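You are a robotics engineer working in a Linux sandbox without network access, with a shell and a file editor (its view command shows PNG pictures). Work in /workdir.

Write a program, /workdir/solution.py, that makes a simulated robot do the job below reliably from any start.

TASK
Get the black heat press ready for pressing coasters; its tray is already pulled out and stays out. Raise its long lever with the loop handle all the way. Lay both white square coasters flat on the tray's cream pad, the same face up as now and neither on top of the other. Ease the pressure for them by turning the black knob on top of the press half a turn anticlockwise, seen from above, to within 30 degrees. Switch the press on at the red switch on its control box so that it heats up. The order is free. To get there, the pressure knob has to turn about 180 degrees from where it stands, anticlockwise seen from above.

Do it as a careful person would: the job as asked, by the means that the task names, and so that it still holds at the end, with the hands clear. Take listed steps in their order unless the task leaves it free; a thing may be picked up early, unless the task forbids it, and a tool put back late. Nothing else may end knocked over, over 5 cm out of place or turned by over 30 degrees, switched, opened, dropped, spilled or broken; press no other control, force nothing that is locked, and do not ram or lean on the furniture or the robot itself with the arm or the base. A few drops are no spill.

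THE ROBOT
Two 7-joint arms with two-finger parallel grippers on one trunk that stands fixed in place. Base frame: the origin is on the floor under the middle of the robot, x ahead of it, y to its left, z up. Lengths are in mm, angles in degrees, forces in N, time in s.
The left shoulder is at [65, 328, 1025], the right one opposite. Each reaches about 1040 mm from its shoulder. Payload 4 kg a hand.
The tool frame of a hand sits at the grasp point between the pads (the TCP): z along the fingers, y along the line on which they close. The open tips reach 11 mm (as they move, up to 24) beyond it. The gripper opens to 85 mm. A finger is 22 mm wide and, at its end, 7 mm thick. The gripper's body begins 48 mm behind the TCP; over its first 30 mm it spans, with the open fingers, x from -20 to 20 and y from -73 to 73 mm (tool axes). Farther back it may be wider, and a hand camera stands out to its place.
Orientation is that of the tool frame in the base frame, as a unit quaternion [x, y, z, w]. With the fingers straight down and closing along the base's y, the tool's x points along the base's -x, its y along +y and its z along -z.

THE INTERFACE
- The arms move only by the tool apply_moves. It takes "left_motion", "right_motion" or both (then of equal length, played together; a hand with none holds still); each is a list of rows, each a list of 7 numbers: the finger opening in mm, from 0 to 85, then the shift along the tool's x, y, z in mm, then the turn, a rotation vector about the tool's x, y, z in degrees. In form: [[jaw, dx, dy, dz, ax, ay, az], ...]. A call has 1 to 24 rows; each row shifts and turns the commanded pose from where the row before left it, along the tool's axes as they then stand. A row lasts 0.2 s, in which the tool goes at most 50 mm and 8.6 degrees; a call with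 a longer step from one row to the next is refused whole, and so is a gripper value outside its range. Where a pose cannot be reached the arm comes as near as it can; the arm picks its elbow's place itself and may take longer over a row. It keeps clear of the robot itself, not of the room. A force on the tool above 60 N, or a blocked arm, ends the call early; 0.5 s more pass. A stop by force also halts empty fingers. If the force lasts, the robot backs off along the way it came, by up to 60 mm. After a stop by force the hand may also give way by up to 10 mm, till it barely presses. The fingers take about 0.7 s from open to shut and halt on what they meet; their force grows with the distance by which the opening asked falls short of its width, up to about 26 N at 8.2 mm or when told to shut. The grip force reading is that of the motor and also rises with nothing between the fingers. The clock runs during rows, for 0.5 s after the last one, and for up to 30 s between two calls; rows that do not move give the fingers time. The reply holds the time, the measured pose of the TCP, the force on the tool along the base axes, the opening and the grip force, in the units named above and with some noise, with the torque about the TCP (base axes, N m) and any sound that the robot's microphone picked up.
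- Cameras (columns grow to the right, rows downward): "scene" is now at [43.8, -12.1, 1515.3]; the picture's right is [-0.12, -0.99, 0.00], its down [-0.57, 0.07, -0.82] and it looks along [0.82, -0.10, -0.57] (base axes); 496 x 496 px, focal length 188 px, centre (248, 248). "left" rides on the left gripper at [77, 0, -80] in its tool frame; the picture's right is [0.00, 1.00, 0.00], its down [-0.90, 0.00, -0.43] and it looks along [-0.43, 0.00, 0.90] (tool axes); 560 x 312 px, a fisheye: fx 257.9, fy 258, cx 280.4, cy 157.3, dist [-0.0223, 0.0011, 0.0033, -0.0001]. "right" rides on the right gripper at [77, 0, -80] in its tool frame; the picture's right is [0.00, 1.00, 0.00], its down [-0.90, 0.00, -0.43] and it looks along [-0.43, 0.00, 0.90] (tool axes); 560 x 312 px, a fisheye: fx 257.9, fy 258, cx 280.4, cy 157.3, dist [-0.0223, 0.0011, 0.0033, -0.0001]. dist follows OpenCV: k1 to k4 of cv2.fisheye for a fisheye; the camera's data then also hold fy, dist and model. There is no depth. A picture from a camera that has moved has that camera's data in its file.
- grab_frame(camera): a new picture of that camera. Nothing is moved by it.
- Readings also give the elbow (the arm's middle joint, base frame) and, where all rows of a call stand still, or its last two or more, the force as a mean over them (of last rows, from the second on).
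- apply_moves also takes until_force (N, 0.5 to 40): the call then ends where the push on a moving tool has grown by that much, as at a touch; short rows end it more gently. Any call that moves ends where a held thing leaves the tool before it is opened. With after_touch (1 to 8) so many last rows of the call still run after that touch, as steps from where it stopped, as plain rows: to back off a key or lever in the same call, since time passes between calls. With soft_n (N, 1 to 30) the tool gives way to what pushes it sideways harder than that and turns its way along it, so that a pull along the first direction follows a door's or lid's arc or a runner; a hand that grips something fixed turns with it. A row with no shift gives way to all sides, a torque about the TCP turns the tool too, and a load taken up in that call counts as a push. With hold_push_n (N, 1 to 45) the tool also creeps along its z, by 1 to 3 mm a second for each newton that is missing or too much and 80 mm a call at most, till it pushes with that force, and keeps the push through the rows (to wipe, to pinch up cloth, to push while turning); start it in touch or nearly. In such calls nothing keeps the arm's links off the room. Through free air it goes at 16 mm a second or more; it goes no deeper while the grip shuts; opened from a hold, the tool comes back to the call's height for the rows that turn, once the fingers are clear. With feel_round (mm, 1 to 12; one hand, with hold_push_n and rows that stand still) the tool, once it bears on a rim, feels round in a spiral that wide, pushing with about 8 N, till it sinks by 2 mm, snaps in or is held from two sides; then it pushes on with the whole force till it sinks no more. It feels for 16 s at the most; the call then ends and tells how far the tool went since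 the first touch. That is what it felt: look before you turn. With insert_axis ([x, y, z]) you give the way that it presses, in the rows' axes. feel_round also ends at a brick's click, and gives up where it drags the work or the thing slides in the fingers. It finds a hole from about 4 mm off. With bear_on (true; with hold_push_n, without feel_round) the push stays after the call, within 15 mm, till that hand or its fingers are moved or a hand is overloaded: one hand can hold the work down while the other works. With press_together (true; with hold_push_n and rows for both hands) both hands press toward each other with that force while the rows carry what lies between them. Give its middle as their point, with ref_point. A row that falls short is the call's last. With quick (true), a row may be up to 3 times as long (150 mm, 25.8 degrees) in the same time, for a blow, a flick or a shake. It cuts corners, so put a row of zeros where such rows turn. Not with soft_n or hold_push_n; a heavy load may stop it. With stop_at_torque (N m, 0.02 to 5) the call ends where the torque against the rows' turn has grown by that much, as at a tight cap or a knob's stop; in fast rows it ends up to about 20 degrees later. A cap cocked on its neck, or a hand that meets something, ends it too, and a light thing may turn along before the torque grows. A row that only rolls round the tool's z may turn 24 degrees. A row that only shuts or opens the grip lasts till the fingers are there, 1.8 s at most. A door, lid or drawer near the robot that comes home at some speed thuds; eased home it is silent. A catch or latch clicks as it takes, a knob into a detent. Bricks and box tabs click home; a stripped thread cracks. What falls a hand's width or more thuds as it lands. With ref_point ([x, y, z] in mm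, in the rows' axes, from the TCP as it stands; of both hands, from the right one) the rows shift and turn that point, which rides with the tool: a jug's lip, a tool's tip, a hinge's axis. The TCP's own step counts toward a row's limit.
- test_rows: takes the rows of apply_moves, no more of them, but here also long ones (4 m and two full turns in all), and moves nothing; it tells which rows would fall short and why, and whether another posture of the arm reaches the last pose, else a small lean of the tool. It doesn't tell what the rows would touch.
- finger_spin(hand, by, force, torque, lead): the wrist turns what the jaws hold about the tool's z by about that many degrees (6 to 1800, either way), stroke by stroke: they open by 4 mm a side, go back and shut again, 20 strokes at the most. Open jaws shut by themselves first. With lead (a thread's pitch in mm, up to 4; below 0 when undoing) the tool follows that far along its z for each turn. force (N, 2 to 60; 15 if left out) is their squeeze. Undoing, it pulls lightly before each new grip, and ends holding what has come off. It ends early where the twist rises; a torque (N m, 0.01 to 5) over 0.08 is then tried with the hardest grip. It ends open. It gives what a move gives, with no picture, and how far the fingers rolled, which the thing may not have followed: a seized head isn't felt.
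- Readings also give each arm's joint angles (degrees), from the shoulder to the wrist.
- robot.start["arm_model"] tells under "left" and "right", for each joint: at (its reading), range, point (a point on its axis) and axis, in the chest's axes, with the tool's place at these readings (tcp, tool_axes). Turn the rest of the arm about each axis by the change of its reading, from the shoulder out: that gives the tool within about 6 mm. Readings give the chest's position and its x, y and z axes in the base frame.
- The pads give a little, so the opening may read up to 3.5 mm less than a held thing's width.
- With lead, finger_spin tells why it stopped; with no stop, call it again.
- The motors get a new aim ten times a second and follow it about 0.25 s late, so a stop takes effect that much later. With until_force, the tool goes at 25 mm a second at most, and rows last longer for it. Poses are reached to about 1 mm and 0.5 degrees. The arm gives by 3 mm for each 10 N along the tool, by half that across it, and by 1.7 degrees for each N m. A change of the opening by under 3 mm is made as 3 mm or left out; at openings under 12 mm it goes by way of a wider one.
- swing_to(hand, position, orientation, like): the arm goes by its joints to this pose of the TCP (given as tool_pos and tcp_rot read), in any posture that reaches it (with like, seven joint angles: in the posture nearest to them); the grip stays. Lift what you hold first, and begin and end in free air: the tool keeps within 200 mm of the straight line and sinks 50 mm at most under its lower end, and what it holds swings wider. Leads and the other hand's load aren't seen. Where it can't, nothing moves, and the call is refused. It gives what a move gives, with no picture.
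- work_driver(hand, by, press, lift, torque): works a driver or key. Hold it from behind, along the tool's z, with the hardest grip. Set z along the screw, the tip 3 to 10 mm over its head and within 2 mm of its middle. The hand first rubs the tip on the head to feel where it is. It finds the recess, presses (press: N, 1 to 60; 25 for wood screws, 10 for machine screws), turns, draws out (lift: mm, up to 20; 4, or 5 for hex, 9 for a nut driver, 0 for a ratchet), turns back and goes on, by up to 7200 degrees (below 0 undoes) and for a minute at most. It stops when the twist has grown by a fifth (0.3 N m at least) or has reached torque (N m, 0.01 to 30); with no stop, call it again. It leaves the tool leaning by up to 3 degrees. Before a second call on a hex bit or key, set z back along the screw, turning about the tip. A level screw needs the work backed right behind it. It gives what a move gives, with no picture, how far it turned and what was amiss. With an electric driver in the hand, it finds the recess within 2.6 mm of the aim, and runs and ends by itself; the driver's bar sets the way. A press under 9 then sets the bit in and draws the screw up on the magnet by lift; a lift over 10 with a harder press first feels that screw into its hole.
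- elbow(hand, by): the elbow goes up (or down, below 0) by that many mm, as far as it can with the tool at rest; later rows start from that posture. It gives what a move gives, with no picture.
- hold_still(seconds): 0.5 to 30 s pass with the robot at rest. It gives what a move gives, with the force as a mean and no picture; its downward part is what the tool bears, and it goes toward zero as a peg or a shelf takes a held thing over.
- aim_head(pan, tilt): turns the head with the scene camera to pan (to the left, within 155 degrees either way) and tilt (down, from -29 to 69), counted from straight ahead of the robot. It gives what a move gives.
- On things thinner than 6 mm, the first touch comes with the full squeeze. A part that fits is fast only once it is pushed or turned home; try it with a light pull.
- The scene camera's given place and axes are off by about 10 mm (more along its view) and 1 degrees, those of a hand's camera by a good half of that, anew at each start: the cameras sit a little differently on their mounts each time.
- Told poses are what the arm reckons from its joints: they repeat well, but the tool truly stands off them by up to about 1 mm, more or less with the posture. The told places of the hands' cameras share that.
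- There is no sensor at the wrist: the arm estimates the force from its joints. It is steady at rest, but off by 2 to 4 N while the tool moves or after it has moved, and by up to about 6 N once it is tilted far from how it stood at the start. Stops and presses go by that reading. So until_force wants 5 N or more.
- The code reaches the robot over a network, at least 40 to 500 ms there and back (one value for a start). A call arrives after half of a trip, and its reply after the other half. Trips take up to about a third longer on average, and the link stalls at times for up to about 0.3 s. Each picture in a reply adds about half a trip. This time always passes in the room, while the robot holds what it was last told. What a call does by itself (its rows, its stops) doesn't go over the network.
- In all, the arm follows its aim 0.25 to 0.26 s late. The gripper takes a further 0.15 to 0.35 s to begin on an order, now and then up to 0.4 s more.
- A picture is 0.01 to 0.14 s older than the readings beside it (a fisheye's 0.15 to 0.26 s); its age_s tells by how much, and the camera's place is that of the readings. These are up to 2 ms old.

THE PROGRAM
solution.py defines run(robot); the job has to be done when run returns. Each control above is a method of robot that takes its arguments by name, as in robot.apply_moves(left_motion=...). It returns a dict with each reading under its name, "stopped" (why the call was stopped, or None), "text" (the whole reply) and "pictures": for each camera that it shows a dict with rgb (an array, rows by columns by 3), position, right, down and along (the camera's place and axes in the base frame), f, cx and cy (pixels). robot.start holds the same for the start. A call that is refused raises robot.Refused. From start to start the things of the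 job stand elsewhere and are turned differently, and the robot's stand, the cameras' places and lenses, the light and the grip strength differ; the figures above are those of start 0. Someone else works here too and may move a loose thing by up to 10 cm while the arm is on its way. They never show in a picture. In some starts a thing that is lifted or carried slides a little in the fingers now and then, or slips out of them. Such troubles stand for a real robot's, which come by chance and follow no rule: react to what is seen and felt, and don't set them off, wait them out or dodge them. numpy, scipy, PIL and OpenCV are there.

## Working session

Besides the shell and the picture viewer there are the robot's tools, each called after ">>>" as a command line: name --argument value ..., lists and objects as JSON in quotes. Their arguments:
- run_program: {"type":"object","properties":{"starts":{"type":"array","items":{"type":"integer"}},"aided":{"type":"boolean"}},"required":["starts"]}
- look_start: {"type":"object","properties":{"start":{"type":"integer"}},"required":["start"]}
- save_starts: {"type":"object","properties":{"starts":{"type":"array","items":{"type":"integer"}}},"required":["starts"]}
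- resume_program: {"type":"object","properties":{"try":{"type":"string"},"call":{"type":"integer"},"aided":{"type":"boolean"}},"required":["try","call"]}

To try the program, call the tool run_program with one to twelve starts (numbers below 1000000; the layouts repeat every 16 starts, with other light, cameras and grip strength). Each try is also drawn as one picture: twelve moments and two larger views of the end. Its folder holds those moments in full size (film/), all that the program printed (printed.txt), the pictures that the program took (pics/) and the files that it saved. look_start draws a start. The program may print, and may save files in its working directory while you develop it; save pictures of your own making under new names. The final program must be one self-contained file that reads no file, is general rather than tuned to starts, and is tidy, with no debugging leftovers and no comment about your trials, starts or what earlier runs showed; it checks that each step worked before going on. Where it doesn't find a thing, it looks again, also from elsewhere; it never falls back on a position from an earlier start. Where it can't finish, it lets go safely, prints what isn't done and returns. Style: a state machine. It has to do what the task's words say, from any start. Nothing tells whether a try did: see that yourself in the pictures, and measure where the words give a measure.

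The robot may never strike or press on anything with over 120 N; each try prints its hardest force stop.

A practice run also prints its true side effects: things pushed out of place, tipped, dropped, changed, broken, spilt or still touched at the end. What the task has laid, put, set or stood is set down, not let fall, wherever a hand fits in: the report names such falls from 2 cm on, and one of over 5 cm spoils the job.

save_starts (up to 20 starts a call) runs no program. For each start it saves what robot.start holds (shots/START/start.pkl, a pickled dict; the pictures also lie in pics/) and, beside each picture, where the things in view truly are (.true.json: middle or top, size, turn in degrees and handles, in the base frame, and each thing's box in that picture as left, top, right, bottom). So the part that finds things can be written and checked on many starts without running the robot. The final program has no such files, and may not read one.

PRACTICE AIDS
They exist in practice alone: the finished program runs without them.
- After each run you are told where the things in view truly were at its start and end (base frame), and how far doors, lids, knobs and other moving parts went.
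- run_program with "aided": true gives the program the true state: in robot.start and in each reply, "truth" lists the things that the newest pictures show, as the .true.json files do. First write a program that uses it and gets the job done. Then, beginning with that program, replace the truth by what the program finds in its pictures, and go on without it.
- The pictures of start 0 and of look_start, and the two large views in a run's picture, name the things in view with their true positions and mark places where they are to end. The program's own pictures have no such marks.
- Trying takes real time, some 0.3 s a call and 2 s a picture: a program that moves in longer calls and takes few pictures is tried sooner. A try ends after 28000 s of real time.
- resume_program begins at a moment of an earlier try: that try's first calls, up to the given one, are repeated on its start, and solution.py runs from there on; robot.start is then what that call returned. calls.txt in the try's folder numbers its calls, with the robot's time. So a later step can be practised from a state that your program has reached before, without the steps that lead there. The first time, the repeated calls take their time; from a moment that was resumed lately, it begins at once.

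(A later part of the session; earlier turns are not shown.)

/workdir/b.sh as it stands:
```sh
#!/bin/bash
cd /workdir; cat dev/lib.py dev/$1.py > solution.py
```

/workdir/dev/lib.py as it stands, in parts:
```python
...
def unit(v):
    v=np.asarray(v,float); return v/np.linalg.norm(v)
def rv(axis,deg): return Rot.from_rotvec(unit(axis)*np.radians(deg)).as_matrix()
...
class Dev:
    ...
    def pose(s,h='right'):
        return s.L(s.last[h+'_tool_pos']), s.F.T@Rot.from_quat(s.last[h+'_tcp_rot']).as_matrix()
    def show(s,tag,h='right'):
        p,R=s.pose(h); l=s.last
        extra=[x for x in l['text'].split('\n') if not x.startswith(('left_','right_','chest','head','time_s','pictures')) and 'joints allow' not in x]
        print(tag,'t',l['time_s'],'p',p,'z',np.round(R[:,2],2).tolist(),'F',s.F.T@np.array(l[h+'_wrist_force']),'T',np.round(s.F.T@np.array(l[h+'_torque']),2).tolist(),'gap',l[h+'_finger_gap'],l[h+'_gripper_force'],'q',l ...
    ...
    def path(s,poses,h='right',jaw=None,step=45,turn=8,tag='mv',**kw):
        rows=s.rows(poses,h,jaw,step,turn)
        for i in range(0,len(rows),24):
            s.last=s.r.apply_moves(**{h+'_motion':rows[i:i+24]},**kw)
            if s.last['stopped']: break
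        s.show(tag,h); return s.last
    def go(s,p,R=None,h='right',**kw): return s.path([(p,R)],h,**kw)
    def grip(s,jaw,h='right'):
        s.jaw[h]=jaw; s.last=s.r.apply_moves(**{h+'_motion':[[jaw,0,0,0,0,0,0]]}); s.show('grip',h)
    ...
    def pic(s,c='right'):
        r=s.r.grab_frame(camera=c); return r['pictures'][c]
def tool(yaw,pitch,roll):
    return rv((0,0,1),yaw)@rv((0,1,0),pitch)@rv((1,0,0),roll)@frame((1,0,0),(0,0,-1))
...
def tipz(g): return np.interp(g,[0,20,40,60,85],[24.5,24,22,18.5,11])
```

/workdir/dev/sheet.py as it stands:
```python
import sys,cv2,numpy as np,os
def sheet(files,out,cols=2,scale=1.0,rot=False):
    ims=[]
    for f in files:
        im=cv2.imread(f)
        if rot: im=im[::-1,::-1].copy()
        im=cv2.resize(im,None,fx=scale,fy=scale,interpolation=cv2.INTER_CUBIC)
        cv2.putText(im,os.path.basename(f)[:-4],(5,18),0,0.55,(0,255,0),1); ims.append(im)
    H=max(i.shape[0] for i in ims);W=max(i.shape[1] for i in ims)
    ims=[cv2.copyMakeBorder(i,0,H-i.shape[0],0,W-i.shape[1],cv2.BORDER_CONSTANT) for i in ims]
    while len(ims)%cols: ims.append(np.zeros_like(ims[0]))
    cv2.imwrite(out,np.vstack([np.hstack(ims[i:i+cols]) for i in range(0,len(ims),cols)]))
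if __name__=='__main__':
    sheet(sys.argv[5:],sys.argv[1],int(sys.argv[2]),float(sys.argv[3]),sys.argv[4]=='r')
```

>>> resume_program --try "runs/007_start0" --call 32

```text
start 0: the program ran to its end; ended at 108 s after 40 calls; force stops 0; side effects: none; picture: runs/009_start0/film.png
truly, at the start (base frame, mm): heat press lever middle [704.0, 98.0, 1115.0], turned to -0.0 degrees (shut 0.0, open 75.0); blank coaster middle [509.0, 78.0, 722.0], turned -45.0 degrees; heat press pad top [549.0, -278.0, 812.0], turned -45.0 degrees; blank coaster middle [624.0, 28.0, 722.0], turned -41.0 degrees; pressure knob middle [969.0, -170.0, 1145.0], turned to -0.0 degrees (shut -270.0, open 270.0); red power switch middle [839.0, -292.0, 937.0], turned to -0.0 degrees (shut 0.0, open 22.0); pearl vinyl roll middle [545.0, 401.0, 1018.0], turned -45.0 degrees; roll end cap middle [413.0, 269.0, 908.0], turned -45.0 degrees; opal vinyl roll middle [582.0, 365.0, 1021.0], turned -45.0 degrees; pale vinyl roll middle [541.0, 398.0, 965.0], turned -45.0 degrees; roll end cap middle [451.0, 233.0, 909.0], turned -45.0 degrees; bronze vinyl roll middle [577.0, 361.0, 965.0], turned -45.0 degrees; glitter gold vinyl roll middle [529.0, 385.0, 908.0], turned -45.0 degrees; satin black vinyl roll middle [634.0, 302.0, 1027.0], turned -45.0 degrees; roll end cap middle [555.0, 140.0, 1027.0], turned -45.0 degrees; glitter purple vinyl roll middle [567.0, 350.0, 909.0], turned -45.0 degrees
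truly, at the end (base frame, mm): heat press lever middle [797.0, 4.0, 1257.0], turned to 75.0 degrees (shut 0.0, open 75.0); blank coaster middle [505.0, 52.0, 722.0], turned -47.0 degrees; heat press pad top [549.0, -278.0, 812.0], turned -45.0 degrees; blank coaster middle [624.0, 28.0, 722.0], turned -41.0 degrees; pressure knob middle [969.0, -170.0, 1145.0], turned to 0.3 degrees (shut -270.0, open 270.0); red power switch middle [839.0, -292.0, 937.0], turned to -0.0 degrees (shut 0.0, open 22.0); heat press tray middle [594.0, -234.0, 795.0], slid to 310.0 (shut 0.0, open 310.0); pearl vinyl roll middle [545.0, 401.0, 1018.0], turned -45.0 degrees; roll end cap middle [413.0, 269.0, 908.0], turned -45.0 degrees; opal vinyl roll middle [582.0, 365.0, 1021.0], turned -45.0 degrees; pale vinyl roll middle [541.0, 398.0, 965.0], turned -45.0 degrees; roll end cap middle [451.0, 233.0, 909.0], turned -45.0 degrees; bronze vinyl roll middle [577.0, 361.0, 965.0], turned -45.0 degrees; glitter gold vinyl roll middle [529.0, 385.0, 908.0], turned -45.0 degrees; heat press cord middle [806.0, -425.0, 1026.0]; satin black vinyl roll middle [634.0, 302.0, 1027.0], turned -45.0 degrees
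truly, parts that move: heat press lever turns from 0 (shut) to 75 (open) degrees: -0 at the start, -0 to 75 on the way, 75 at the end; pressure knob turns from -270 (shut) to 270 (open) degrees: -0 at the start, -0 to 0.3 on the way, 0.3 at the end; red power switch turns from 0 (shut) to 22 (open) degrees: -0 at the start, -0 to -0 on the way, -0 at the end; heat press tray slides from 0 (shut) to 310 (open) mm: 310 at the start, 310 to 310 on the way, 310 at the end; tray runners slides from -2 (shut) to 160 (open) mm: 155 at the start, 155 to 155 on the way, 155 at the end; heat press start key slides from 0 (shut) to 2 (open) mm: -0 at the start, -0 to -0 on the way, -0 at the end; heat press plus key slides from 0 (shut) to 2 (open) mm: -0 at the start, -0 to -0 on the way, -0 at the end
-0.41, -0.14, 0.03] gap 60.8 0.0 q [20.9, 81.8, -52.9, 127.7, 144.1, 95.9, -35.7] el [  -7.1  132.3 1089.9] stop None []
tilt t 79.1 p [152.3 280.8 769.6] z [0.72, -0.34, -0.6] F [ 0.3 -0.7 -2.1] T [-0.2, -0.11, 0.03] gap 60.8 0.3 q [19.9, 76.8, -57.2, 127.6, 139.3, 93.9, -32.3] el [ -17.1  127.9 1126.1] stop None []
mv t 80.8 p [142.1 281.4 767.2] z [0.72, -0.34, -0.6] F [ 1.8 -0.1 -1.9] T [-0.17, 0.15, 0.03] gap 29.6 0.3 q [20.2, 77.4, -57.0, 129.2, 139.3, 95.5, -34.2] el [ -15.5  129.5 1122. ] stop None []
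tilt t 82.5 p [148.4 281.3 778.7] z [0.72, -0.34, -0.6] F [ 0.2 -1.2 -1.7] T [-0.32, -0.19, 0.05] gap 29.6 0.0 q [19.8, 75.6, -58.3, 128.5, 137.7, 94.1, -32.9] el [ -19.8  128.1 1135.1] stop None []
grip t 84.2 p [148.1 281.5 778.6] z [0.72, -0.34, -0.6] F [ 0.2 -0.6 -0.9] T [-0.1, -0.03, 0.03] gap 0.0 21.4 q [19.5, 75.5, -58.1, 128.8, 138.2, 93.7, -32.7] el [ -19.8  126.8 1135. ] stop None []
mv t 86.8 p [147.7 282.  908.9] z [0.72, -0.34, -0.61] F [-0.   0.6 -1. ] T [-0.25, -0.24, -0.03] gap 0.0 20.7 q [13.7, 57.9, -73.6, 127.6, 118.6, 87.1, -21.2] el [ -86.9  117.1 1254. ] stop None []
mv t 91.9 p [ 20.1 -48.4 918.1] z [0.67, -0.34, -0.66] F [-0.2 -0.9  0.1] T [-0.04, 0.11, 0.19] gap 0.0 21.7 q [-54.8, 54.6, -77.0, 127.0, 125.7, 37.3, 22.6] el [-450.1  -26.2 1273.1] stop None []
mv t 95.0 p [ 18.5 -49.7 881.4] z [0.66, -0.35, -0.66] F [ 0.1 -0.4 -2.9] T [-0.27, -0.16, 0.13] gap 0.0 20.8 q [-52.5, 61.0, -74.6, 128.7, 133.4, 43.1, 19.2] el [-439.7  -54.4 1234.2] stop None []
grip t 96.9 p [ 18.6 -49.7 881.4] z [0.66, -0.35, -0.66] F [ 0.  -0.3 -2.9] T [-0.27, -0.16, 0.12] gap 30.0 0.0 q [-52.5, 61.0, -74.6, 128.7, 133.4, 43.2, 19.2] el [-439.7  -54.4 1234.2] stop None []
lower t 99.0 p [  7.3 -49.7 851.4] z [0.66, -0.34, -0.67] F [-0.4 -0.  -1.4] T [-0.13, -0.21, 0.36] gap 30.0 0.1 q [-53.6, 66.2, -72.5, 130.5, 139.4, 45.1, 18.6] el [-449.   -70.8 1200. ] stop None []
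mv t 101.0 p [ -4.9 -45.4 859.1] z [0.66, -0.34, -0.67] F [ 0.6  0.4 -1.7] T [-0.03, -0.11, 0.1] gap 30.0 0.0 q [-55.7, 64.7, -73.5, 132.2, 138.6, 44.4, 18.5] el [-461.8  -63.8 1209.9] stop None []
mv t 104.7 p [-40.6 -45.5 855.2] z [0.67, -0.34, -0.66] F [ 2.  -1.1 -1.1] T [0.01, 0.04, 0.27] gap 30.0 0.0 q [-61.7, 65.8, -73.6, 136.1, 142.1, 43.8, 19.2] el [-500.7  -56.3 1203.1] stop None []
mv t 107.3 p [-43.  -49.  949.9] z [0.67, -0.35, -0.66] F [-0.6 -0.3  0. ] T [-0.06, -0.18, 0.2] gap 30.0 0.0 q [-68.9, 44.9, -79.3, 131.1, 121.9, 24.8, 25.2] el [-511.3   42.6 1326.9] stop None []
```

```bash
cd /workdir; head -10 runs/009_start0/printed.txt; python3 dev/sheet.py dev/a.png 3 1 r $(ls runs/009_start0/pics/*.png | grep right | head -10 | tail -9)
```

```text
start t 61.5 p [230.7 281.5 751.2] z [0.34, -0.06, -0.94] F [ 1.8 -1.2  0.2] T [0.01, 0.23, 0.34] gap 0.0 20.6 q [10.0, 73.4, -68.3, 91.8, 93.2, 60.2, 110.4] el [ -59.7   70.4 1150.2] stop None ['taken']
press t 62.9 p [232.5 280.9 751.1] z [0.34, -0.06, -0.94] F [-2.3  0.4  7.6] T [-0.28, 0.21, 0.13] gap 0.0 15.7 q [10.1, 73.5, -68.2, 91.5, 93.2, 60.1, 110.7] el [ -59.    71.1 1150. ] stop None []
drag t 66.8 p [177.6 266.4 751.2] z [0.36, -0.06, -0.93] F [ 5.9  0.8 12.3] T [-0.21, 0.25, 0.16] gap 0.0 15.7 q [4.7, 70.4, -67.1, 103.9, 97.6, 57.5, 102.3] el [ -87.8   46.3 1171.9] stop None []
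mv t 68.0 p [174.2 265.3 803.4] z [0.32, -0.06, -0.94] F [ 0.9  0.8 -1.3] T [-0.26, -0.04, -0.22] gap 0.0 20.3 q [3.6, 65.5, -71.5, 101.6, 87.6, 61.1, 109.4] el [-104.1   49.8 1204.9] stop None []
mv t 68.9 p [177.2 266.8 810.5] z [0.33, -0.06, -0.94] F [ 1.   1.  -0.9] T [-0.45, 0.1, -0.08] gap 0.0 20.1 q [3.7, 64.8, -71.9, 101.5, 87.4, 61.1, 109.3] el [-104.8   51.8 1210.1] stop None []
mv t 72.5 p [106.7 279.7 801.2] z [0.73, -0.34, -0.6] F [-0.7  0.8  0.3] T [-0.13, 0.06, 0.24] gap 60.8 0.1 q [15.5, 85.6, -72.4, 136.7, 138.9, 111.8, -25.2] el [ -23.1   94.9 1063.1] stop None []
mv t 74.4 p [106.7 280.3 730.9] z [0.72, -0.35, -0.61] F [ 1.8 -0.8 -0.9] T [-0.17, -0.03, 0.31] gap 60.8 0.1 q [22.2, 83.9, -52.5, 133.2, 144.1, 102.7, -40.4] el [  -1.   140.3 1075. ] stop None []
mv t 76.5 p [140.7 279.4 731.1] z [0.72, -0.34, -0.61] F [ 0.1  0.5 -0.8] T [-0.41, -0.14, 0.03] gap 60.8 0.0 q [20.9, 81.8, -52.9, 127.7, 144.1, 95.9, -35.7] el [  -7.1  132.3 1089.9] stop None []
tilt t 79.1 p [152.3 280.8 769.6] z [0.72, -0.34, -0.6] F [ 0.3 -0.7 -2.1] T [-0.2, -0.11, 0.03] gap 60.8 0.3 q [19.9, 76.8, -57.2, 127.6, 139.3, 93.9, -32.3] el [ -17.1  127.9 1126.1] stop None []
mv t 80.8 p [142.1 281.4 767.2] z [0.72, -0.34, -0.6] F [ 1.8 -0.1 -1.9] T [-0.17, 0.15, 0.03] gap 29.6 0.3 q [20.2, 77.4, -57.0, 129.2, 139.3, 95.5, -34.2] el [ -15.5  129.5 1122. ] stop None []
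```

View /workdir/dev/a.png

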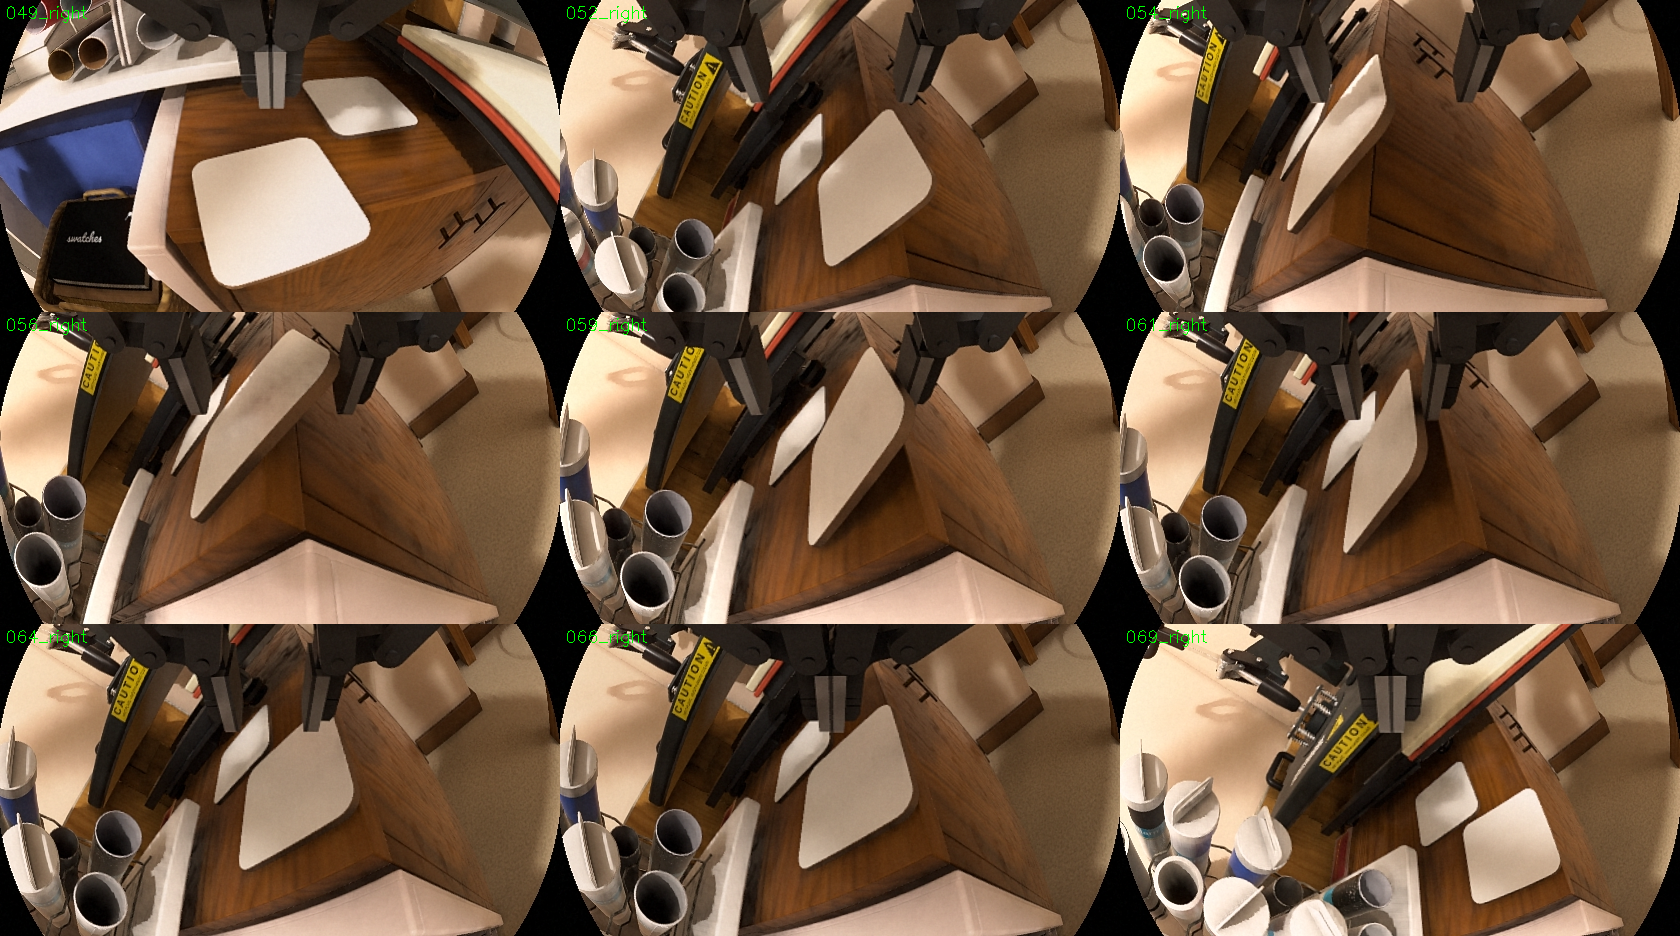

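```bash
cd /workdir; sed -n 33,38p runs/009_start0/calls.txt; cat > dev/e5.py <<'E'
def run(robot):
    d=Dev(robot); d.show('start'); d.jaw['right']=0
    c=np.array([168,266,720.]); th=18; psi=-20; dep=27; g=45
    e=c+47.5*U
    R=rv(V,th)@tool(psi,0,90); n=rv(V,th)@Z
    def tcp(al,g,off=0):
        a=rv(V,al)@U
        near=e-95*a+V*47.5*np.tan(np.radians(-psi))
        return near+R[:,2]*(dep-tipz(g))+n*(g/2-off)
    p0=tcp(4,5)
    d.go((130,270,810),rv(V,50)@tool(psi,0,90),jaw=g)
    d.go(p0-U*40+Z*20,rv(V,30)@tool(psi,0,90)); d.pic()
    d.go(p0-U*40,R,step=20); d.pic()
    d.go(p0,R,step=8); d.pic()
    d.grip(0); d.pic()
    d.path([(tcp(al,5),R) for al in np.arange(8,19,5)],tag='tilt'); d.pic()
    R=rv(V,42)@tool(psi,0,90)
    p,_=d.pose(); d.go(p+Z*150,R,step=25); d.pic(); d.pic('scene')
    e=np.array([35+47.5,-65,812.])
    th=42; n=rv(V,th)@Z
    p1=tcp(th,5)
    d.go(p1+Z*40,R,step=25); d.pic(); d.pic('scene')
    d.go(p1+Z*2,R,step=8); d.pic()
    d.grip(20); d.pic()
    d.path([(tcp(al,20),R) for al in np.arange(36,29,-3)],tag='lower'); d.pic()
    d.grip(30); d.pic()
    d.path([(tcp(al,30),R) for al in np.arange(25,16,-4)],tag='lower'); d.pic()
    p,_=d.pose()
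    d.go(p-U*15,R,step=3); d.pic()
    d.go(p-U*40,R,step=3); d.pic()
    d.go(p-U*40+Z*100,R); d.pic(); d.pic('scene')
E
./b.sh e5
```

```text
33 62.9 s apply_moves
34 66.8 s apply_moves
35 68.0 s apply_moves
36 68.9 s apply_moves
37 69.1 s grab_frame
38 72.5 s apply_moves
```

>>> resume_program --try "runs/009_start0" --call 37

```text
start 0: the program ran to its end; ended at 105 s after 34 calls; force stops 0; side effects: none; picture: runs/010_start0/film.png
truly, at the start (base frame, mm): heat press lever middle [704.0, 98.0, 1115.0], turned to -0.0 degrees (shut 0.0, open 75.0); blank coaster middle [509.0, 78.0, 722.0], turned -45.0 degrees; heat press pad top [549.0, -278.0, 812.0], turned -45.0 degrees; blank coaster middle [624.0, 28.0, 722.0], turned -41.0 degrees; pressure knob middle [969.0, -170.0, 1145.0], turned to -0.0 degrees (shut -270.0, open 270.0); red power switch middle [839.0, -292.0, 937.0], turned to -0.0 degrees (shut 0.0, open 22.0); pearl vinyl roll middle [545.0, 401.0, 1018.0], turned -45.0 degrees; roll end cap middle [413.0, 269.0, 908.0], turned -45.0 degrees; opal vinyl roll middle [582.0, 365.0, 1021.0], turned -45.0 degrees; pale vinyl roll middle [541.0, 398.0, 965.0], turned -45.0 degrees; roll end cap middle [451.0, 233.0, 909.0], turned -45.0 degrees; bronze vinyl roll middle [577.0, 361.0, 965.0], turned -45.0 degrees; glitter gold vinyl roll middle [529.0, 385.0, 908.0], turned -45.0 degrees; satin black vinyl roll middle [634.0, 302.0, 1027.0], turned -45.0 degrees; roll end cap middle [555.0, 140.0, 1027.0], turned -45.0 degrees; glitter purple vinyl roll middle [567.0, 350.0, 909.0], turned -45.0 degrees
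truly, at the end (base frame, mm): heat press lever middle [797.0, 4.0, 1257.0], turned to 75.0 degrees (shut 0.0, open 75.0); blank coaster middle [613.0, -294.0, 814.0], turned -45.0 degrees; heat press pad top [549.0, -278.0, 812.0], turned -45.0 degrees; blank coaster middle [624.0, 28.0, 722.0], turned -41.0 degrees; pressure knob middle [969.0, -170.0, 1145.0], turned to 0.4 degrees (shut -270.0, open 270.0); red power switch middle [839.0, -292.0, 937.0], turned to -0.0 degrees (shut 0.0, open 22.0); heat press tray middle [594.0, -234.0, 795.0], slid to 310.0 (shut 0.0, open 310.0); pearl vinyl roll middle [545.0, 401.0, 1018.0], turned -45.0 degrees; roll end cap middle [413.0, 269.0, 908.0], turned -45.0 degrees; opal vinyl roll middle [582.0, 365.0, 1021.0], turned -45.0 degrees; pale vinyl roll middle [541.0, 398.0, 965.0], turned -45.0 degrees; roll end cap middle [451.0, 233.0, 909.0], turned -45.0 degrees; bronze vinyl roll middle [577.0, 361.0, 965.0], turned -45.0 degrees; heat press cord middle [806.0, -425.0, 1026.0]; glitter gold vinyl roll middle [529.0, 385.0, 908.0], turned -45.0 degrees; satin black vinyl roll middle [634.0, 302.0, 1027.0], turned -45.0 degrees
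truly, parts that move: heat press lever turns from 0 (shut) to 75 (open) degrees: -0 at the start, -0 to 75 on the way, 75 at the end; pressure knob turns from -270 (shut) to 270 (open) degrees: -0 at the start, -0 to 0.4 on the way, 0.4 at the end; red power switch turns from 0 (shut) to 22 (open) degrees: -0 at the start, -0 to -0 on the way, -0 at the end; heat press tray slides from 0 (shut) to 310 (open) mm: 310 at the start, 310 to 310 on the way, 310 at the end; tray runners slides from -2 (shut) to 160 (open) mm: 155 at the start, 155 to 155 on the way, 155 at the end; heat press start key slides from 0 (shut) to 2 (open) mm: -0 at the start, -0 to -0 on the way, -0 at the end
 T [-0.22, -0.12, -0.07] gap 45.6 0.1 q [58.6, 82.6, -5.7, 130.4, 143.0, 103.1, -98.2] el [  21.2  401.9 1079.9] stop None []
grip t 80.3 p [126.4 283.9 734.7] z [0.91, -0.34, -0.25] F [3.9 0.7 4.7] T [-0.65, -1.5, -0.05] gap 7.6 25.2 q [58.8, 83.5, -5.4, 130.1, 142.9, 105.7, -99.5] el [  22.3  404.  1072.9] stop None []
tilt t 82.0 p [127.6 282.5 748.3] z [0.89, -0.35, -0.3] F [-0.4  0.2  4.5] T [-0.64, -0.89, -0.21] gap 5.6 23.7 q [58.0, 78.7, -6.1, 132.4, 143.2, 101.1, -96.7] el [  18.  397. 1108.] stop None []
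mv t 84.3 p [130.5 279.7 894.5] z [0.68, -0.34, -0.65] F [ 0.4 -0.8 -1.9] T [-0.12, -0.15, 0.11] gap 4.8 23.5 q [56.6, 29.5, -2.8, 130.4, 122.0, 37.1, -49.2] el [-181.   344.7 1390.9] stop None []
mv t 88.5 p [ 16.1 -49.3 916.8] z [0.7, -0.34, -0.63] F [ 0.4  1.  -2.9] T [-0.27, -0.16, 0.03] gap 4.8 23.7 q [-43.9, 36.4, -47.7, 129.1, 176.5, 21.9, -36.4] el [-385.6   60.5 1366. ] stop None []
mv t 90.9 p [ 16.4 -48.2 877.2] z [0.7, -0.34, -0.63] F [ 0.6 -0.8 -2.4] T [-0.26, -0.05, 0.58] gap 4.8 23.2 q [-43.7, 45.7, -50.0, 131.0, 168.9, 31.2, -24.3] el [-383.2    8.9 1321.9] stop None []
grip t 92.6 p [ 16.4 -48.2 877.5] z [0.7, -0.34, -0.63] F [ 0.6 -0.7 -2.1] T [-0.28, -0.07, 0.55] gap 20.0 0.1 q [-43.7, 45.6, -49.9, 131.0, 168.9, 31.1, -24.3] el [-383.2    8.9 1321.9] stop None []
lower t 94.2 p [  9.  -48.5 864.5] z [0.7, -0.35, -0.63] F [ 0.5 -0.5  0. ] T [-0.11, 0.08, 0.42] gap 20.0 0.3 q [-46.3, 50.0, -52.8, 132.0, 166.5, 34.0, -18.1] el [-397.2  -12.4 1299. ] stop None []
grip t 95.9 p [  9.1 -48.7 864.6] z [0.7, -0.34, -0.63] F [ 1.8  0.2 -1. ] T [-0.12, 0.13, 0.01] gap 30.0 0.3 q [-46.8, 50.4, -53.2, 131.9, 166.9, 33.9, -18.2] el [-399.9  -14.  1297. ] stop None []
lower t 97.6 p [  4.3 -49.  848.3] z [0.7, -0.34, -0.63] F [ 1.5 -0.6  0.3] T [0.03, 0.09, 0.17] gap 30.0 0.1 q [-48.4, 55.4, -55.6, 132.6, 164.0, 37.6, -11.4] el [-410.4  -36.1 1267.9] stop None []
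mv t 99.6 p [-11.1 -48.7 848.1] z [0.7, -0.35, -0.63] F [-0.8 -1.3 -1.4] T [0.0, -0.23, 0.29] gap 30.0 0.7 q [-53.7, 59.6, -61.4, 134.1, 158.8, 39.4, -1.9] el [-445.6  -48.9 1242.8] stop None []
mv t 102.5 p [-35.2 -49.2 848.8] z [0.7, -0.34, -0.63] F [ 1.2  0.1 -1.2] T [-0.11, -0.06, -0.01] gap 30.0 0.0 q [-59.6, 61.9, -64.4, 136.2, 157.9, 39.0, 3.0] el [-483.2  -48.3 1228. ] stop None []
mv t 104.3 p [-35.5 -49.  948.5] z [0.7, -0.34, -0.63] F [ 0.4 -0.8 -0.7] T [-0.01, 0.01, 0.06] gap 30.0 0.0 q [-66.6, 40.9, -71.6, 131.8, 143.7, 19.0, 3.2] el [-491.6   57.  1347.1] stop None []
```

```bash
cd /workdir; head -6 runs/010_start0/printed.txt; python3 dev/sheet.py dev/a.png 4 0.75 r $(ls runs/010_start0/pics/*.png | grep right | tail -15); ls runs/010_start0/pics/*scene.png
```

```text
start t 69.1 p [177.1 266.8 810.6] z [0.33, -0.06, -0.94] F [ 1.1  1.1 -0.8] T [-0.46, 0.09, -0.09] gap 0.0 20.2 q [3.7, 64.7, -71.8, 101.5, 87.4, 61.1, 109.3] el [-104.9   51.9 1210.2] stop None ['taken']
mv t 72.4 p [130.3 269.8 810. ] z [0.61, -0.34, -0.72] F [-0.1 -0.5 -1.6] T [-0.07, -0.07, 0.24] gap 45.6 0.0 q [12.5, 73.1, -72.6, 126.8, 123.0, 92.1, -16.2] el [ -50.7   85.3 1153. ] stop None []
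mv t 74.1 p [ 83.7 282.8 747.9] z [0.81, -0.34, -0.47] F [ 0.  -2.  -0.9] T [0.03, -0.16, 0.4] gap 45.6 0.1 q [29.1, 87.5, -43.3, 139.8, 151.0, 117.5, -56.2] el [  18.9  187.  1048. ] stop None []
mv t 75.9 p [ 84.  281.5 728.6] z [0.89, -0.34, -0.29] F [ 0.2 -0.4 -1.2] T [-0.28, -0.16, 0.11] gap 45.6 0.2 q [52.8, 88.6, -13.8, 135.5, 143.7, 117.2, -95.9] el [  32.9  361.2 1036. ] stop None []
mv t 78.0 p [124.  282.9 728.1] z [0.89, -0.34, -0.29] F [-0.   0.6 -1.3] T [-0.22, -0.12, -0.07] gap 45.6 0.1 q [58.6, 82.6, -5.7, 130.4, 143.0, 103.1, -98.2] el [  21.2  401.9 1079.9] stop None []
grip t 80.3 p [126.4 283.9 734.7] z [0.91, -0.34, -0.25] F [3.9 0.7 4.7] T [-0.65, -1.5, -0.05] gap 7.6 25.2 q [58.8, 83.5, -5.4, 130.1, 142.9, 105.7, -99.5] el [  22.3  404.  1072.9] stop None []
runs/010_start0/pics/067_scene.png
runs/010_start0/pics/070_scene.png
runs/010_start0/pics/089_scene.png
```

View /workdir/dev/a.png

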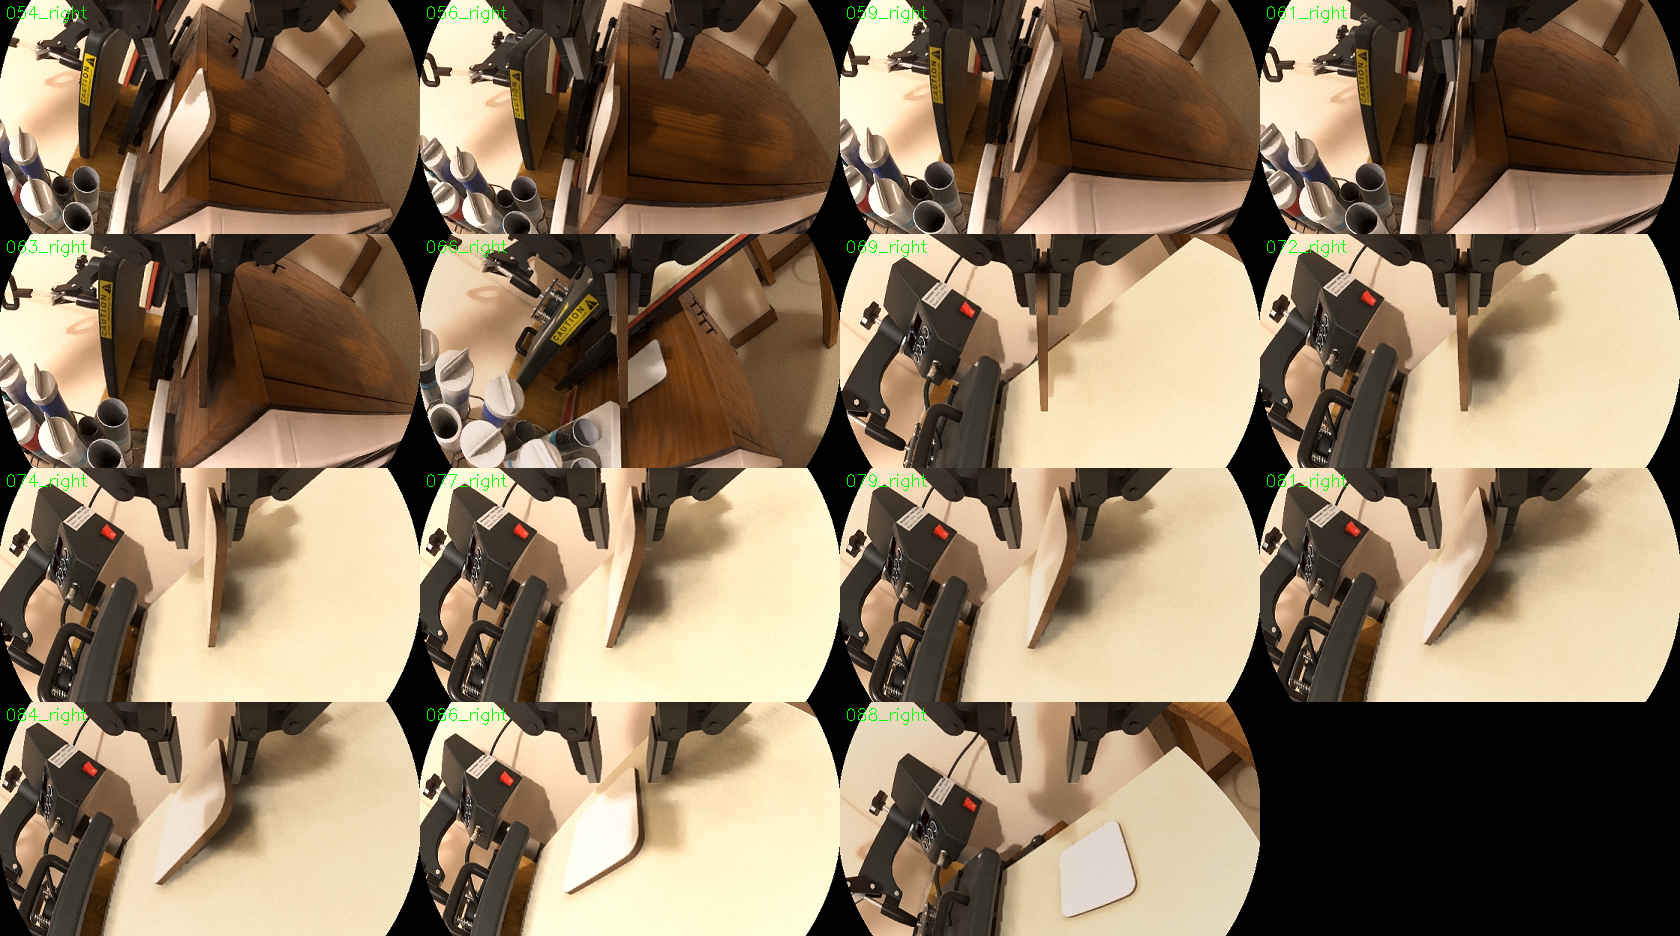

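```bash
cd /workdir; tail -3 runs/010_start0/calls.txt; cat > dev/e6.py <<'E'
def run(robot):
    d=Dev(robot); d.show('start'); d.jaw['right']=0
    S=np.array([192,-214,945.])
    R=tool(-12,15,90); tip=R@np.array([0,0,24.5])+7*unit(Z-R[:,2]*R[2,2])
    d.go((40,-120,980),tool(-12,25,90),jaw=0); d.pic()
    d.go(S-tip-U*70,R); d.pic()
    d.go(S-tip-U*12,R,step=15); d.pic()
    rows=d.rows([(S-tip+U*12,R)],step=2)+[[0,0,0,-5,0,0,0]]*2
    d.last=robot.apply_moves(right_motion=rows,until_force=18,after_touch=2); d.show('press'); d.pic()
    d.go(S-tip-U*70,R); d.pic()
    d.go((60,-60,1030),tool(-35,15,110)); d.pic()
    robot.hold_still(seconds=10); d.pic(); d.pic('scene')
E
./b.sh e6
```

```text
69 104.3 s apply_moves
70 104.5 s grab_frame
71 104.9 s grab_frame
```

>>> resume_program --try "runs/010_start0" --call 70

```text
start 0: the program ran to its end; ended at 130 s after 15 calls; force stops 0; side effects: none; picture: runs/011_start0/film.png
truly, at the start (base frame, mm): heat press lever middle [704.0, 98.0, 1115.0], turned to -0.0 degrees (shut 0.0, open 75.0); blank coaster middle [509.0, 78.0, 722.0], turned -45.0 degrees; heat press pad top [549.0, -278.0, 812.0], turned -45.0 degrees; blank coaster middle [624.0, 28.0, 722.0], turned -41.0 degrees; pressure knob middle [969.0, -170.0, 1145.0], turned to -0.0 degrees (shut -270.0, open 270.0); red power switch middle [839.0, -292.0, 937.0], turned to -0.0 degrees (shut 0.0, open 22.0); pearl vinyl roll middle [545.0, 401.0, 1018.0], turned -45.0 degrees; roll end cap middle [413.0, 269.0, 908.0], turned -45.0 degrees; opal vinyl roll middle [582.0, 365.0, 1021.0], turned -45.0 degrees; pale vinyl roll middle [541.0, 398.0, 965.0], turned -45.0 degrees; roll end cap middle [451.0, 233.0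, 909.0], turned -45.0 degrees; bronze vinyl roll middle [577.0, 361.0, 965.0], turned -45.0 degrees; glitter gold vinyl roll middle [529.0, 385.0, 908.0], turned -45.0 degrees; satin black vinyl roll middle [634.0, 302.0, 1027.0], turned -45.0 degrees; roll end cap middle [555.0, 140.0, 1027.0], turned -45.0 degrees; glitter purple vinyl roll middle [567.0, 350.0, 909.0], turned -45.0 degrees
truly, at the end (base frame, mm): heat press lever middle [797.0, 4.0, 1257.0], turned to 75.0 degrees (shut 0.0, open 75.0); blank coaster middle [614.0, -292.0, 814.0], turned -45.0 degrees; heat press pad top [549.0, -278.0, 812.0], turned -45.0 degrees; blank coaster middle [624.0, 28.0, 722.0], turned -41.0 degrees; pressure knob middle [969.0, -170.0, 1145.0], turned to 0.5 degrees (shut -270.0, open 270.0); red power switch middle [839.0, -291.0, 938.0], turned to 22.0 degrees (shut 0.0, open 22.0); heat press start key middle [815.0, -224.0, 979.0], slid to -0.0 (shut 0.0, open 2.0); pearl vinyl roll middle [545.0, 401.0, 1018.0], turned -45.0 degrees; heat press plus key middle [834.0, -205.0, 979.0], slid to -0.0 (shut 0.0, open 2.0); heat press cord middle [806.0, -425.0, 1026.0]; roll end cap middle [413.0, 269.0, 908.0], turned -45.0 degrees; opal vinyl roll middle [582.0, 365.0, 1021.0], turned -45.0 degrees; pale vinyl roll middle [541.0, 398.0, 965.0], turned -45.0 degrees; heat press minus key middle [852.0, -187.0, 979.0], slid to -0.0 (shut 0.0, open 2.0); heat press tray middle [594.0, -234.0, 795.0], slid to 310.0 (shut 0.0, open 310.0); heater lead middle [780.0, -123.0, 904.0]
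truly, parts that move: heat press lever turns from 0 (shut) to 75 (open) degrees: -0 at the start, -0 to 75 on the way, 75 at the end; pressure knob turns from -270 (shut) to 270 (open) degrees: -0 at the start, -0 to 0.5 on the way, 0.5 at the end; red power switch turns from 0 (shut) to 22 (open) degrees: -0 at the start, -0 to 22 on the way, 22 at the end; heat press tray slides from 0 (shut) to 310 (open) mm: 310 at the start, 310 to 310 on the way, 310 at the end; tray runners slides from -2 (shut) to 160 (open) mm: 155 at the start, 155 to 155 on the way, 155 at the end; heat press start key slides from 0 (shut) to 2 (open) mm: -0 at the start, -0 to -0 on the way, -0 at the end; heat press plus key slides from 0 (shut) to 2 (open) mm: -0 at the start, -0 to -0 on the way, -0 at the end; heat press minus key slides from 0 (shut) to 2 (open) mm: -0 at the start, -0 to -0 on the way, -0 at the end
start t 104.5 p [-35.9 -48.8 948.5] z [0.7, -0.34, -0.63] F [ 0.9 -0.6 -0.8] T [-0.03, 0.06, 0.04] gap 30.0 0.1 q [-66.6, 40.8, -71.2, 131.9, 145.2, 18.8, 1.7] el [-491.7   58.4 1347.2] stop None ['taken']
mv t 106.0 p [  39.7 -119.7  980. ] z [0.88, -0.19, -0.43] F [ 0.  -0.6 -1.8] T [-0.3, -0.24, 0.18] gap 0.0 20.8 q [-65.8, 60.3, -73.7, 113.0, 148.8, 4.6, 5.6] el [-520.9  -29.4 1238.1] stop None []
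mv t 107.6 p [  97.4 -209.8  945. ] z [0.95, -0.2, -0.26] F [-0.5 -0.5 -2. ] T [-0.36, -0.22, 0.06] gap 0.0 20.2 q [-59.6, 81.1, -76.4, 95.9, 156.7, 1.7, 15.5] el [-496.2  -93.1 1096. ] stop None []
mv t 109.5 p [ 154.3 -209.5  944.8] z [0.94, -0.2, -0.26] F [0.7 0.3 0. ] T [-0.27, -0.09, -0.09] gap 0.0 20.8 q [-51.9, 81.4, -76.1, 90.7, 154.7, 4.3, 15.3] el [-441.4 -104.7 1093.9] stop None []
press t 114.0 p [ 165.8 -208.   947.7] z [0.94, -0.21, -0.26] F [ 0.  -0.6 -2.6] T [-0.15, -0.46, 0.07] gap 0.0 20.1 q [-50.4, 81.2, -76.2, 89.7, 154.0, 4.8, 15.9] el [-431.1 -105.2 1094.9] stop None ['a touch in row 14; it went on from row 15', 'heard: click']
mv t 115.6 p [  96.  -208.1  943.8] z [0.94, -0.2, -0.26] F [ 0.7 -1.1 -1. ] T [-0.13, -0.06, 0.16] gap 0.0 20.0 q [-59.8, 80.8, -76.1, 96.2, 153.9, 1.7, 17.7] el [-497.   -92.3 1098. ] stop None []
mv t 118.1 p [  60.2  -60.1 1029.9] z [0.79, -0.56, -0.26] F [-0.3 -0.3 -1.4] T [-0.15, -0.18, -0.08] gap 0.0 20.6 q [-49.0, 69.9, -91.3, 134.5, 152.7, 71.9, -28.8] el [-420.7  -84.8 1175.1] stop None []
```

```bash
cd /workdir; python3 dev/sheet.py dev/a.png 3 1 n $(ls runs/011_start0/pics/*.png | grep right | tail -7) $(ls runs/008_start0/pics/*.png | grep right | tail -3 | head -2)
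```

```text
(no output)
```

View /workdir/dev/a.png

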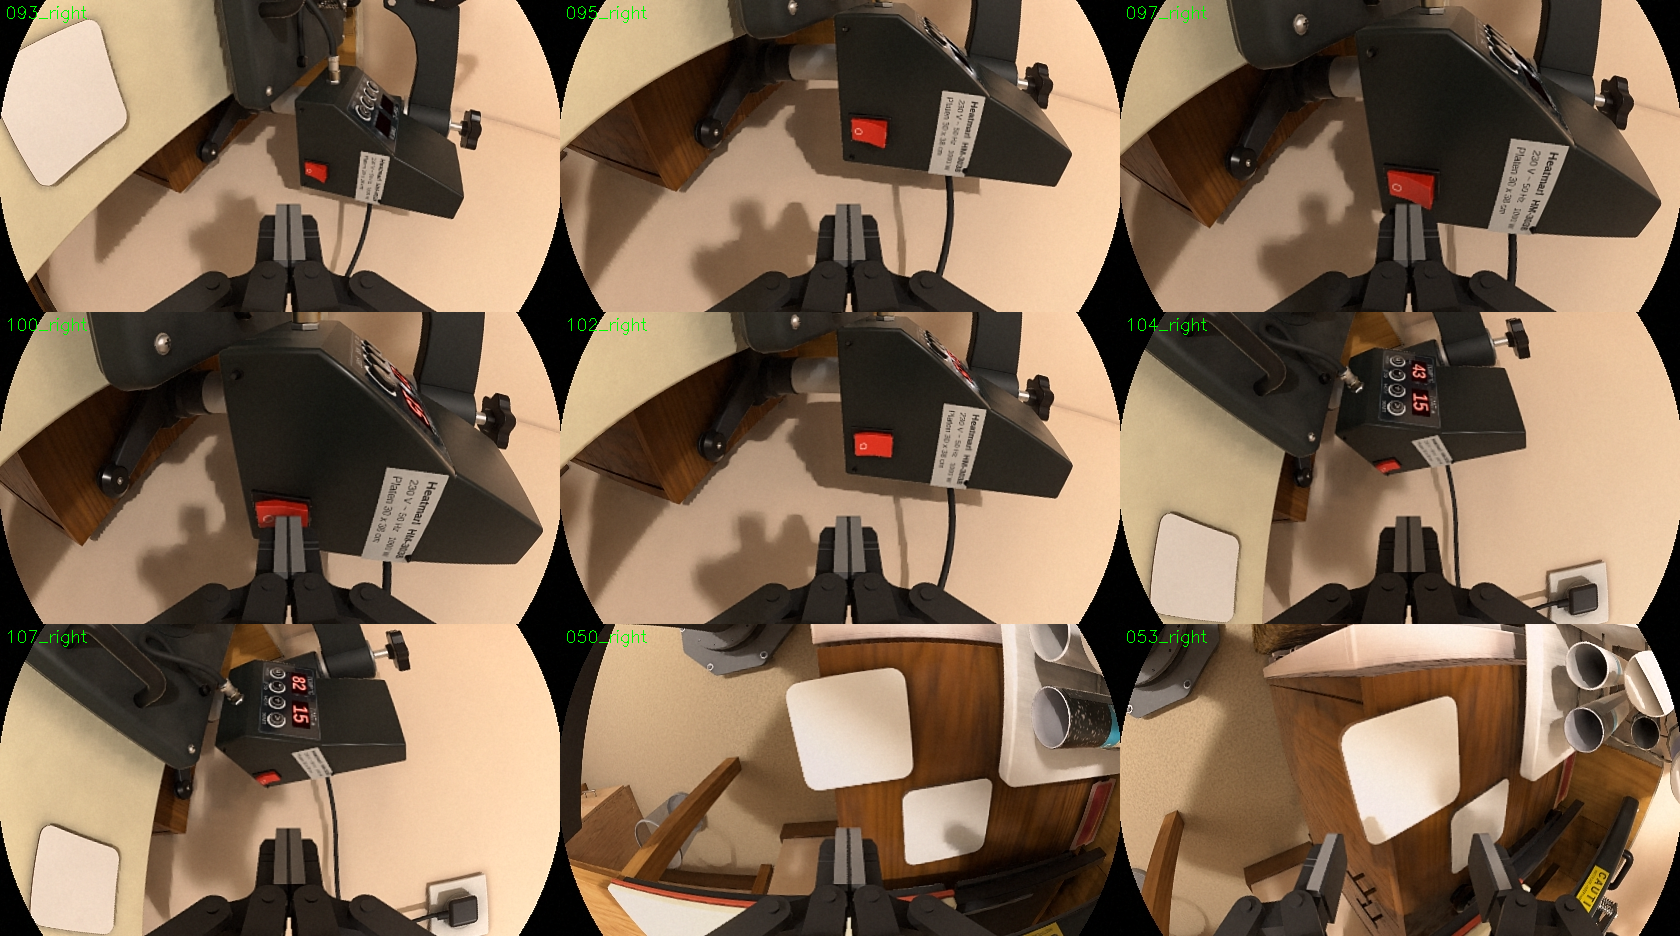

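>>> save_starts --starts '[16,17,18,19,20,21,22,23,24,25,26,27,28,29,30,31,32,33,34,35]'

```text
shots/16: start.pkl, pics/000_scene.true.json, pics/000_right.true.json, pics/000_left.true.json
shots/17: start.pkl, pics/000_scene.true.json, pics/000_right.true.json, pics/000_left.true.json
shots/18: start.pkl, pics/000_scene.true.json, pics/000_right.true.json, pics/000_left.true.json
shots/19: start.pkl, pics/000_scene.true.json, pics/000_right.true.json, pics/000_left.true.json
shots/20: start.pkl, pics/000_scene.true.json, pics/000_right.true.json, pics/000_left.true.json
shots/21: start.pkl, pics/000_scene.true.json, pics/000_right.true.json, pics/000_left.true.json
shots/22: start.pkl, pics/000_scene.true.json, pics/000_right.true.json, pics/000_left.true.json
shots/23: start.pkl, pics/000_scene.true.json, pics/000_right.true.json, pics/000_left.true.json
shots/24: start.pkl, pics/000_scene.true.json, pics/000_right.true.json, pics/000_left.true.json
shots/25: start.pkl, pics/000_scene.true.json, pics/000_right.true.json, pics/000_left.true.json
shots/26: start.pkl, pics/000_scene.true.json, pics/000_right.true.json, pics/000_left.true.json
shots/27: start.pkl, pics/000_scene.true.json, pics/000_right.true.json, pics/000_left.true.json
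shots/28: start.pkl, pics/000_scene.true.json, pics/000_right.true.json, pics/000_left.true.json
shots/29: start.pkl, pics/000_scene.true.json, pics/000_right.true.json, pics/000_left.true.json
shots/30: start.pkl, pics/000_scene.true.json, pics/000_right.true.json, pics/000_left.true.json
shots/31: start.pkl, pics/000_scene.true.json, pics/000_right.true.json, pics/000_left.true.json
shots/32: start.pkl, pics/000_scene.true.json, pics/000_right.true.json, pics/000_left.true.json
shots/33: start.pkl, pics/000_scene.true.json, pics/000_right.true.json, pics/000_left.true.json
shots/34: start.pkl, pics/000_scene.true.json, pics/000_right.true.json, pics/000_left.true.json
shots/35: start.pkl, pics/000_scene.true.json, pics/000_right.true.json, pics/000_left.true.json
```

>>> save_starts --starts '[36,37,38,39,40,41,42,43,44,45,46,47,48,49,50,51,52,53,54,55]'

```text
shots/36: start.pkl, pics/000_scene.true.json, pics/000_right.true.json, pics/000_left.true.json
shots/37: start.pkl, pics/000_scene.true.json, pics/000_right.true.json, pics/000_left.true.json
shots/38: start.pkl, pics/000_scene.true.json, pics/000_right.true.json, pics/000_left.true.json
shots/39: start.pkl, pics/000_scene.true.json, pics/000_right.true.json, pics/000_left.true.json
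shots/40: start.pkl, pics/000_scene.true.json, pics/000_right.true.json, pics/000_left.true.json
shots/41: start.pkl, pics/000_scene.true.json, pics/000_right.true.json, pics/000_left.true.json
shots/42: start.pkl, pics/000_scene.true.json, pics/000_right.true.json, pics/000_left.true.json
shots/43: start.pkl, pics/000_scene.true.json, pics/000_right.true.json, pics/000_left.true.json
shots/44: start.pkl, pics/000_scene.true.json, pics/000_right.true.json, pics/000_left.true.json
shots/45: start.pkl, pics/000_scene.true.json, pics/000_right.true.json, pics/000_left.true.json
shots/46: start.pkl, pics/000_scene.true.json, pics/000_right.true.json, pics/000_left.true.json
shots/47: start.pkl, pics/000_scene.true.json, pics/000_right.true.json, pics/000_left.true.json
shots/48: start.pkl, pics/000_scene.true.json, pics/000_right.true.json, pics/000_left.true.json
shots/49: start.pkl, pics/000_scene.true.json, pics/000_right.true.json, pics/000_left.true.json
shots/50: start.pkl, pics/000_scene.true.json, pics/000_right.true.json, pics/000_left.true.json
shots/51: start.pkl, pics/000_scene.true.json, pics/000_right.true.json, pics/000_left.true.json
shots/52: start.pkl, pics/000_scene.true.json, pics/000_right.true.json, pics/000_left.true.json
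shots/53: start.pkl, pics/000_scene.true.json, pics/000_right.true.json, pics/000_left.true.json
shots/54: start.pkl, pics/000_scene.true.json, pics/000_right.true.json, pics/000_left.true.json
shots/55: start.pkl, pics/000_scene.true.json, pics/000_right.true.json, pics/000_left.true.json
```

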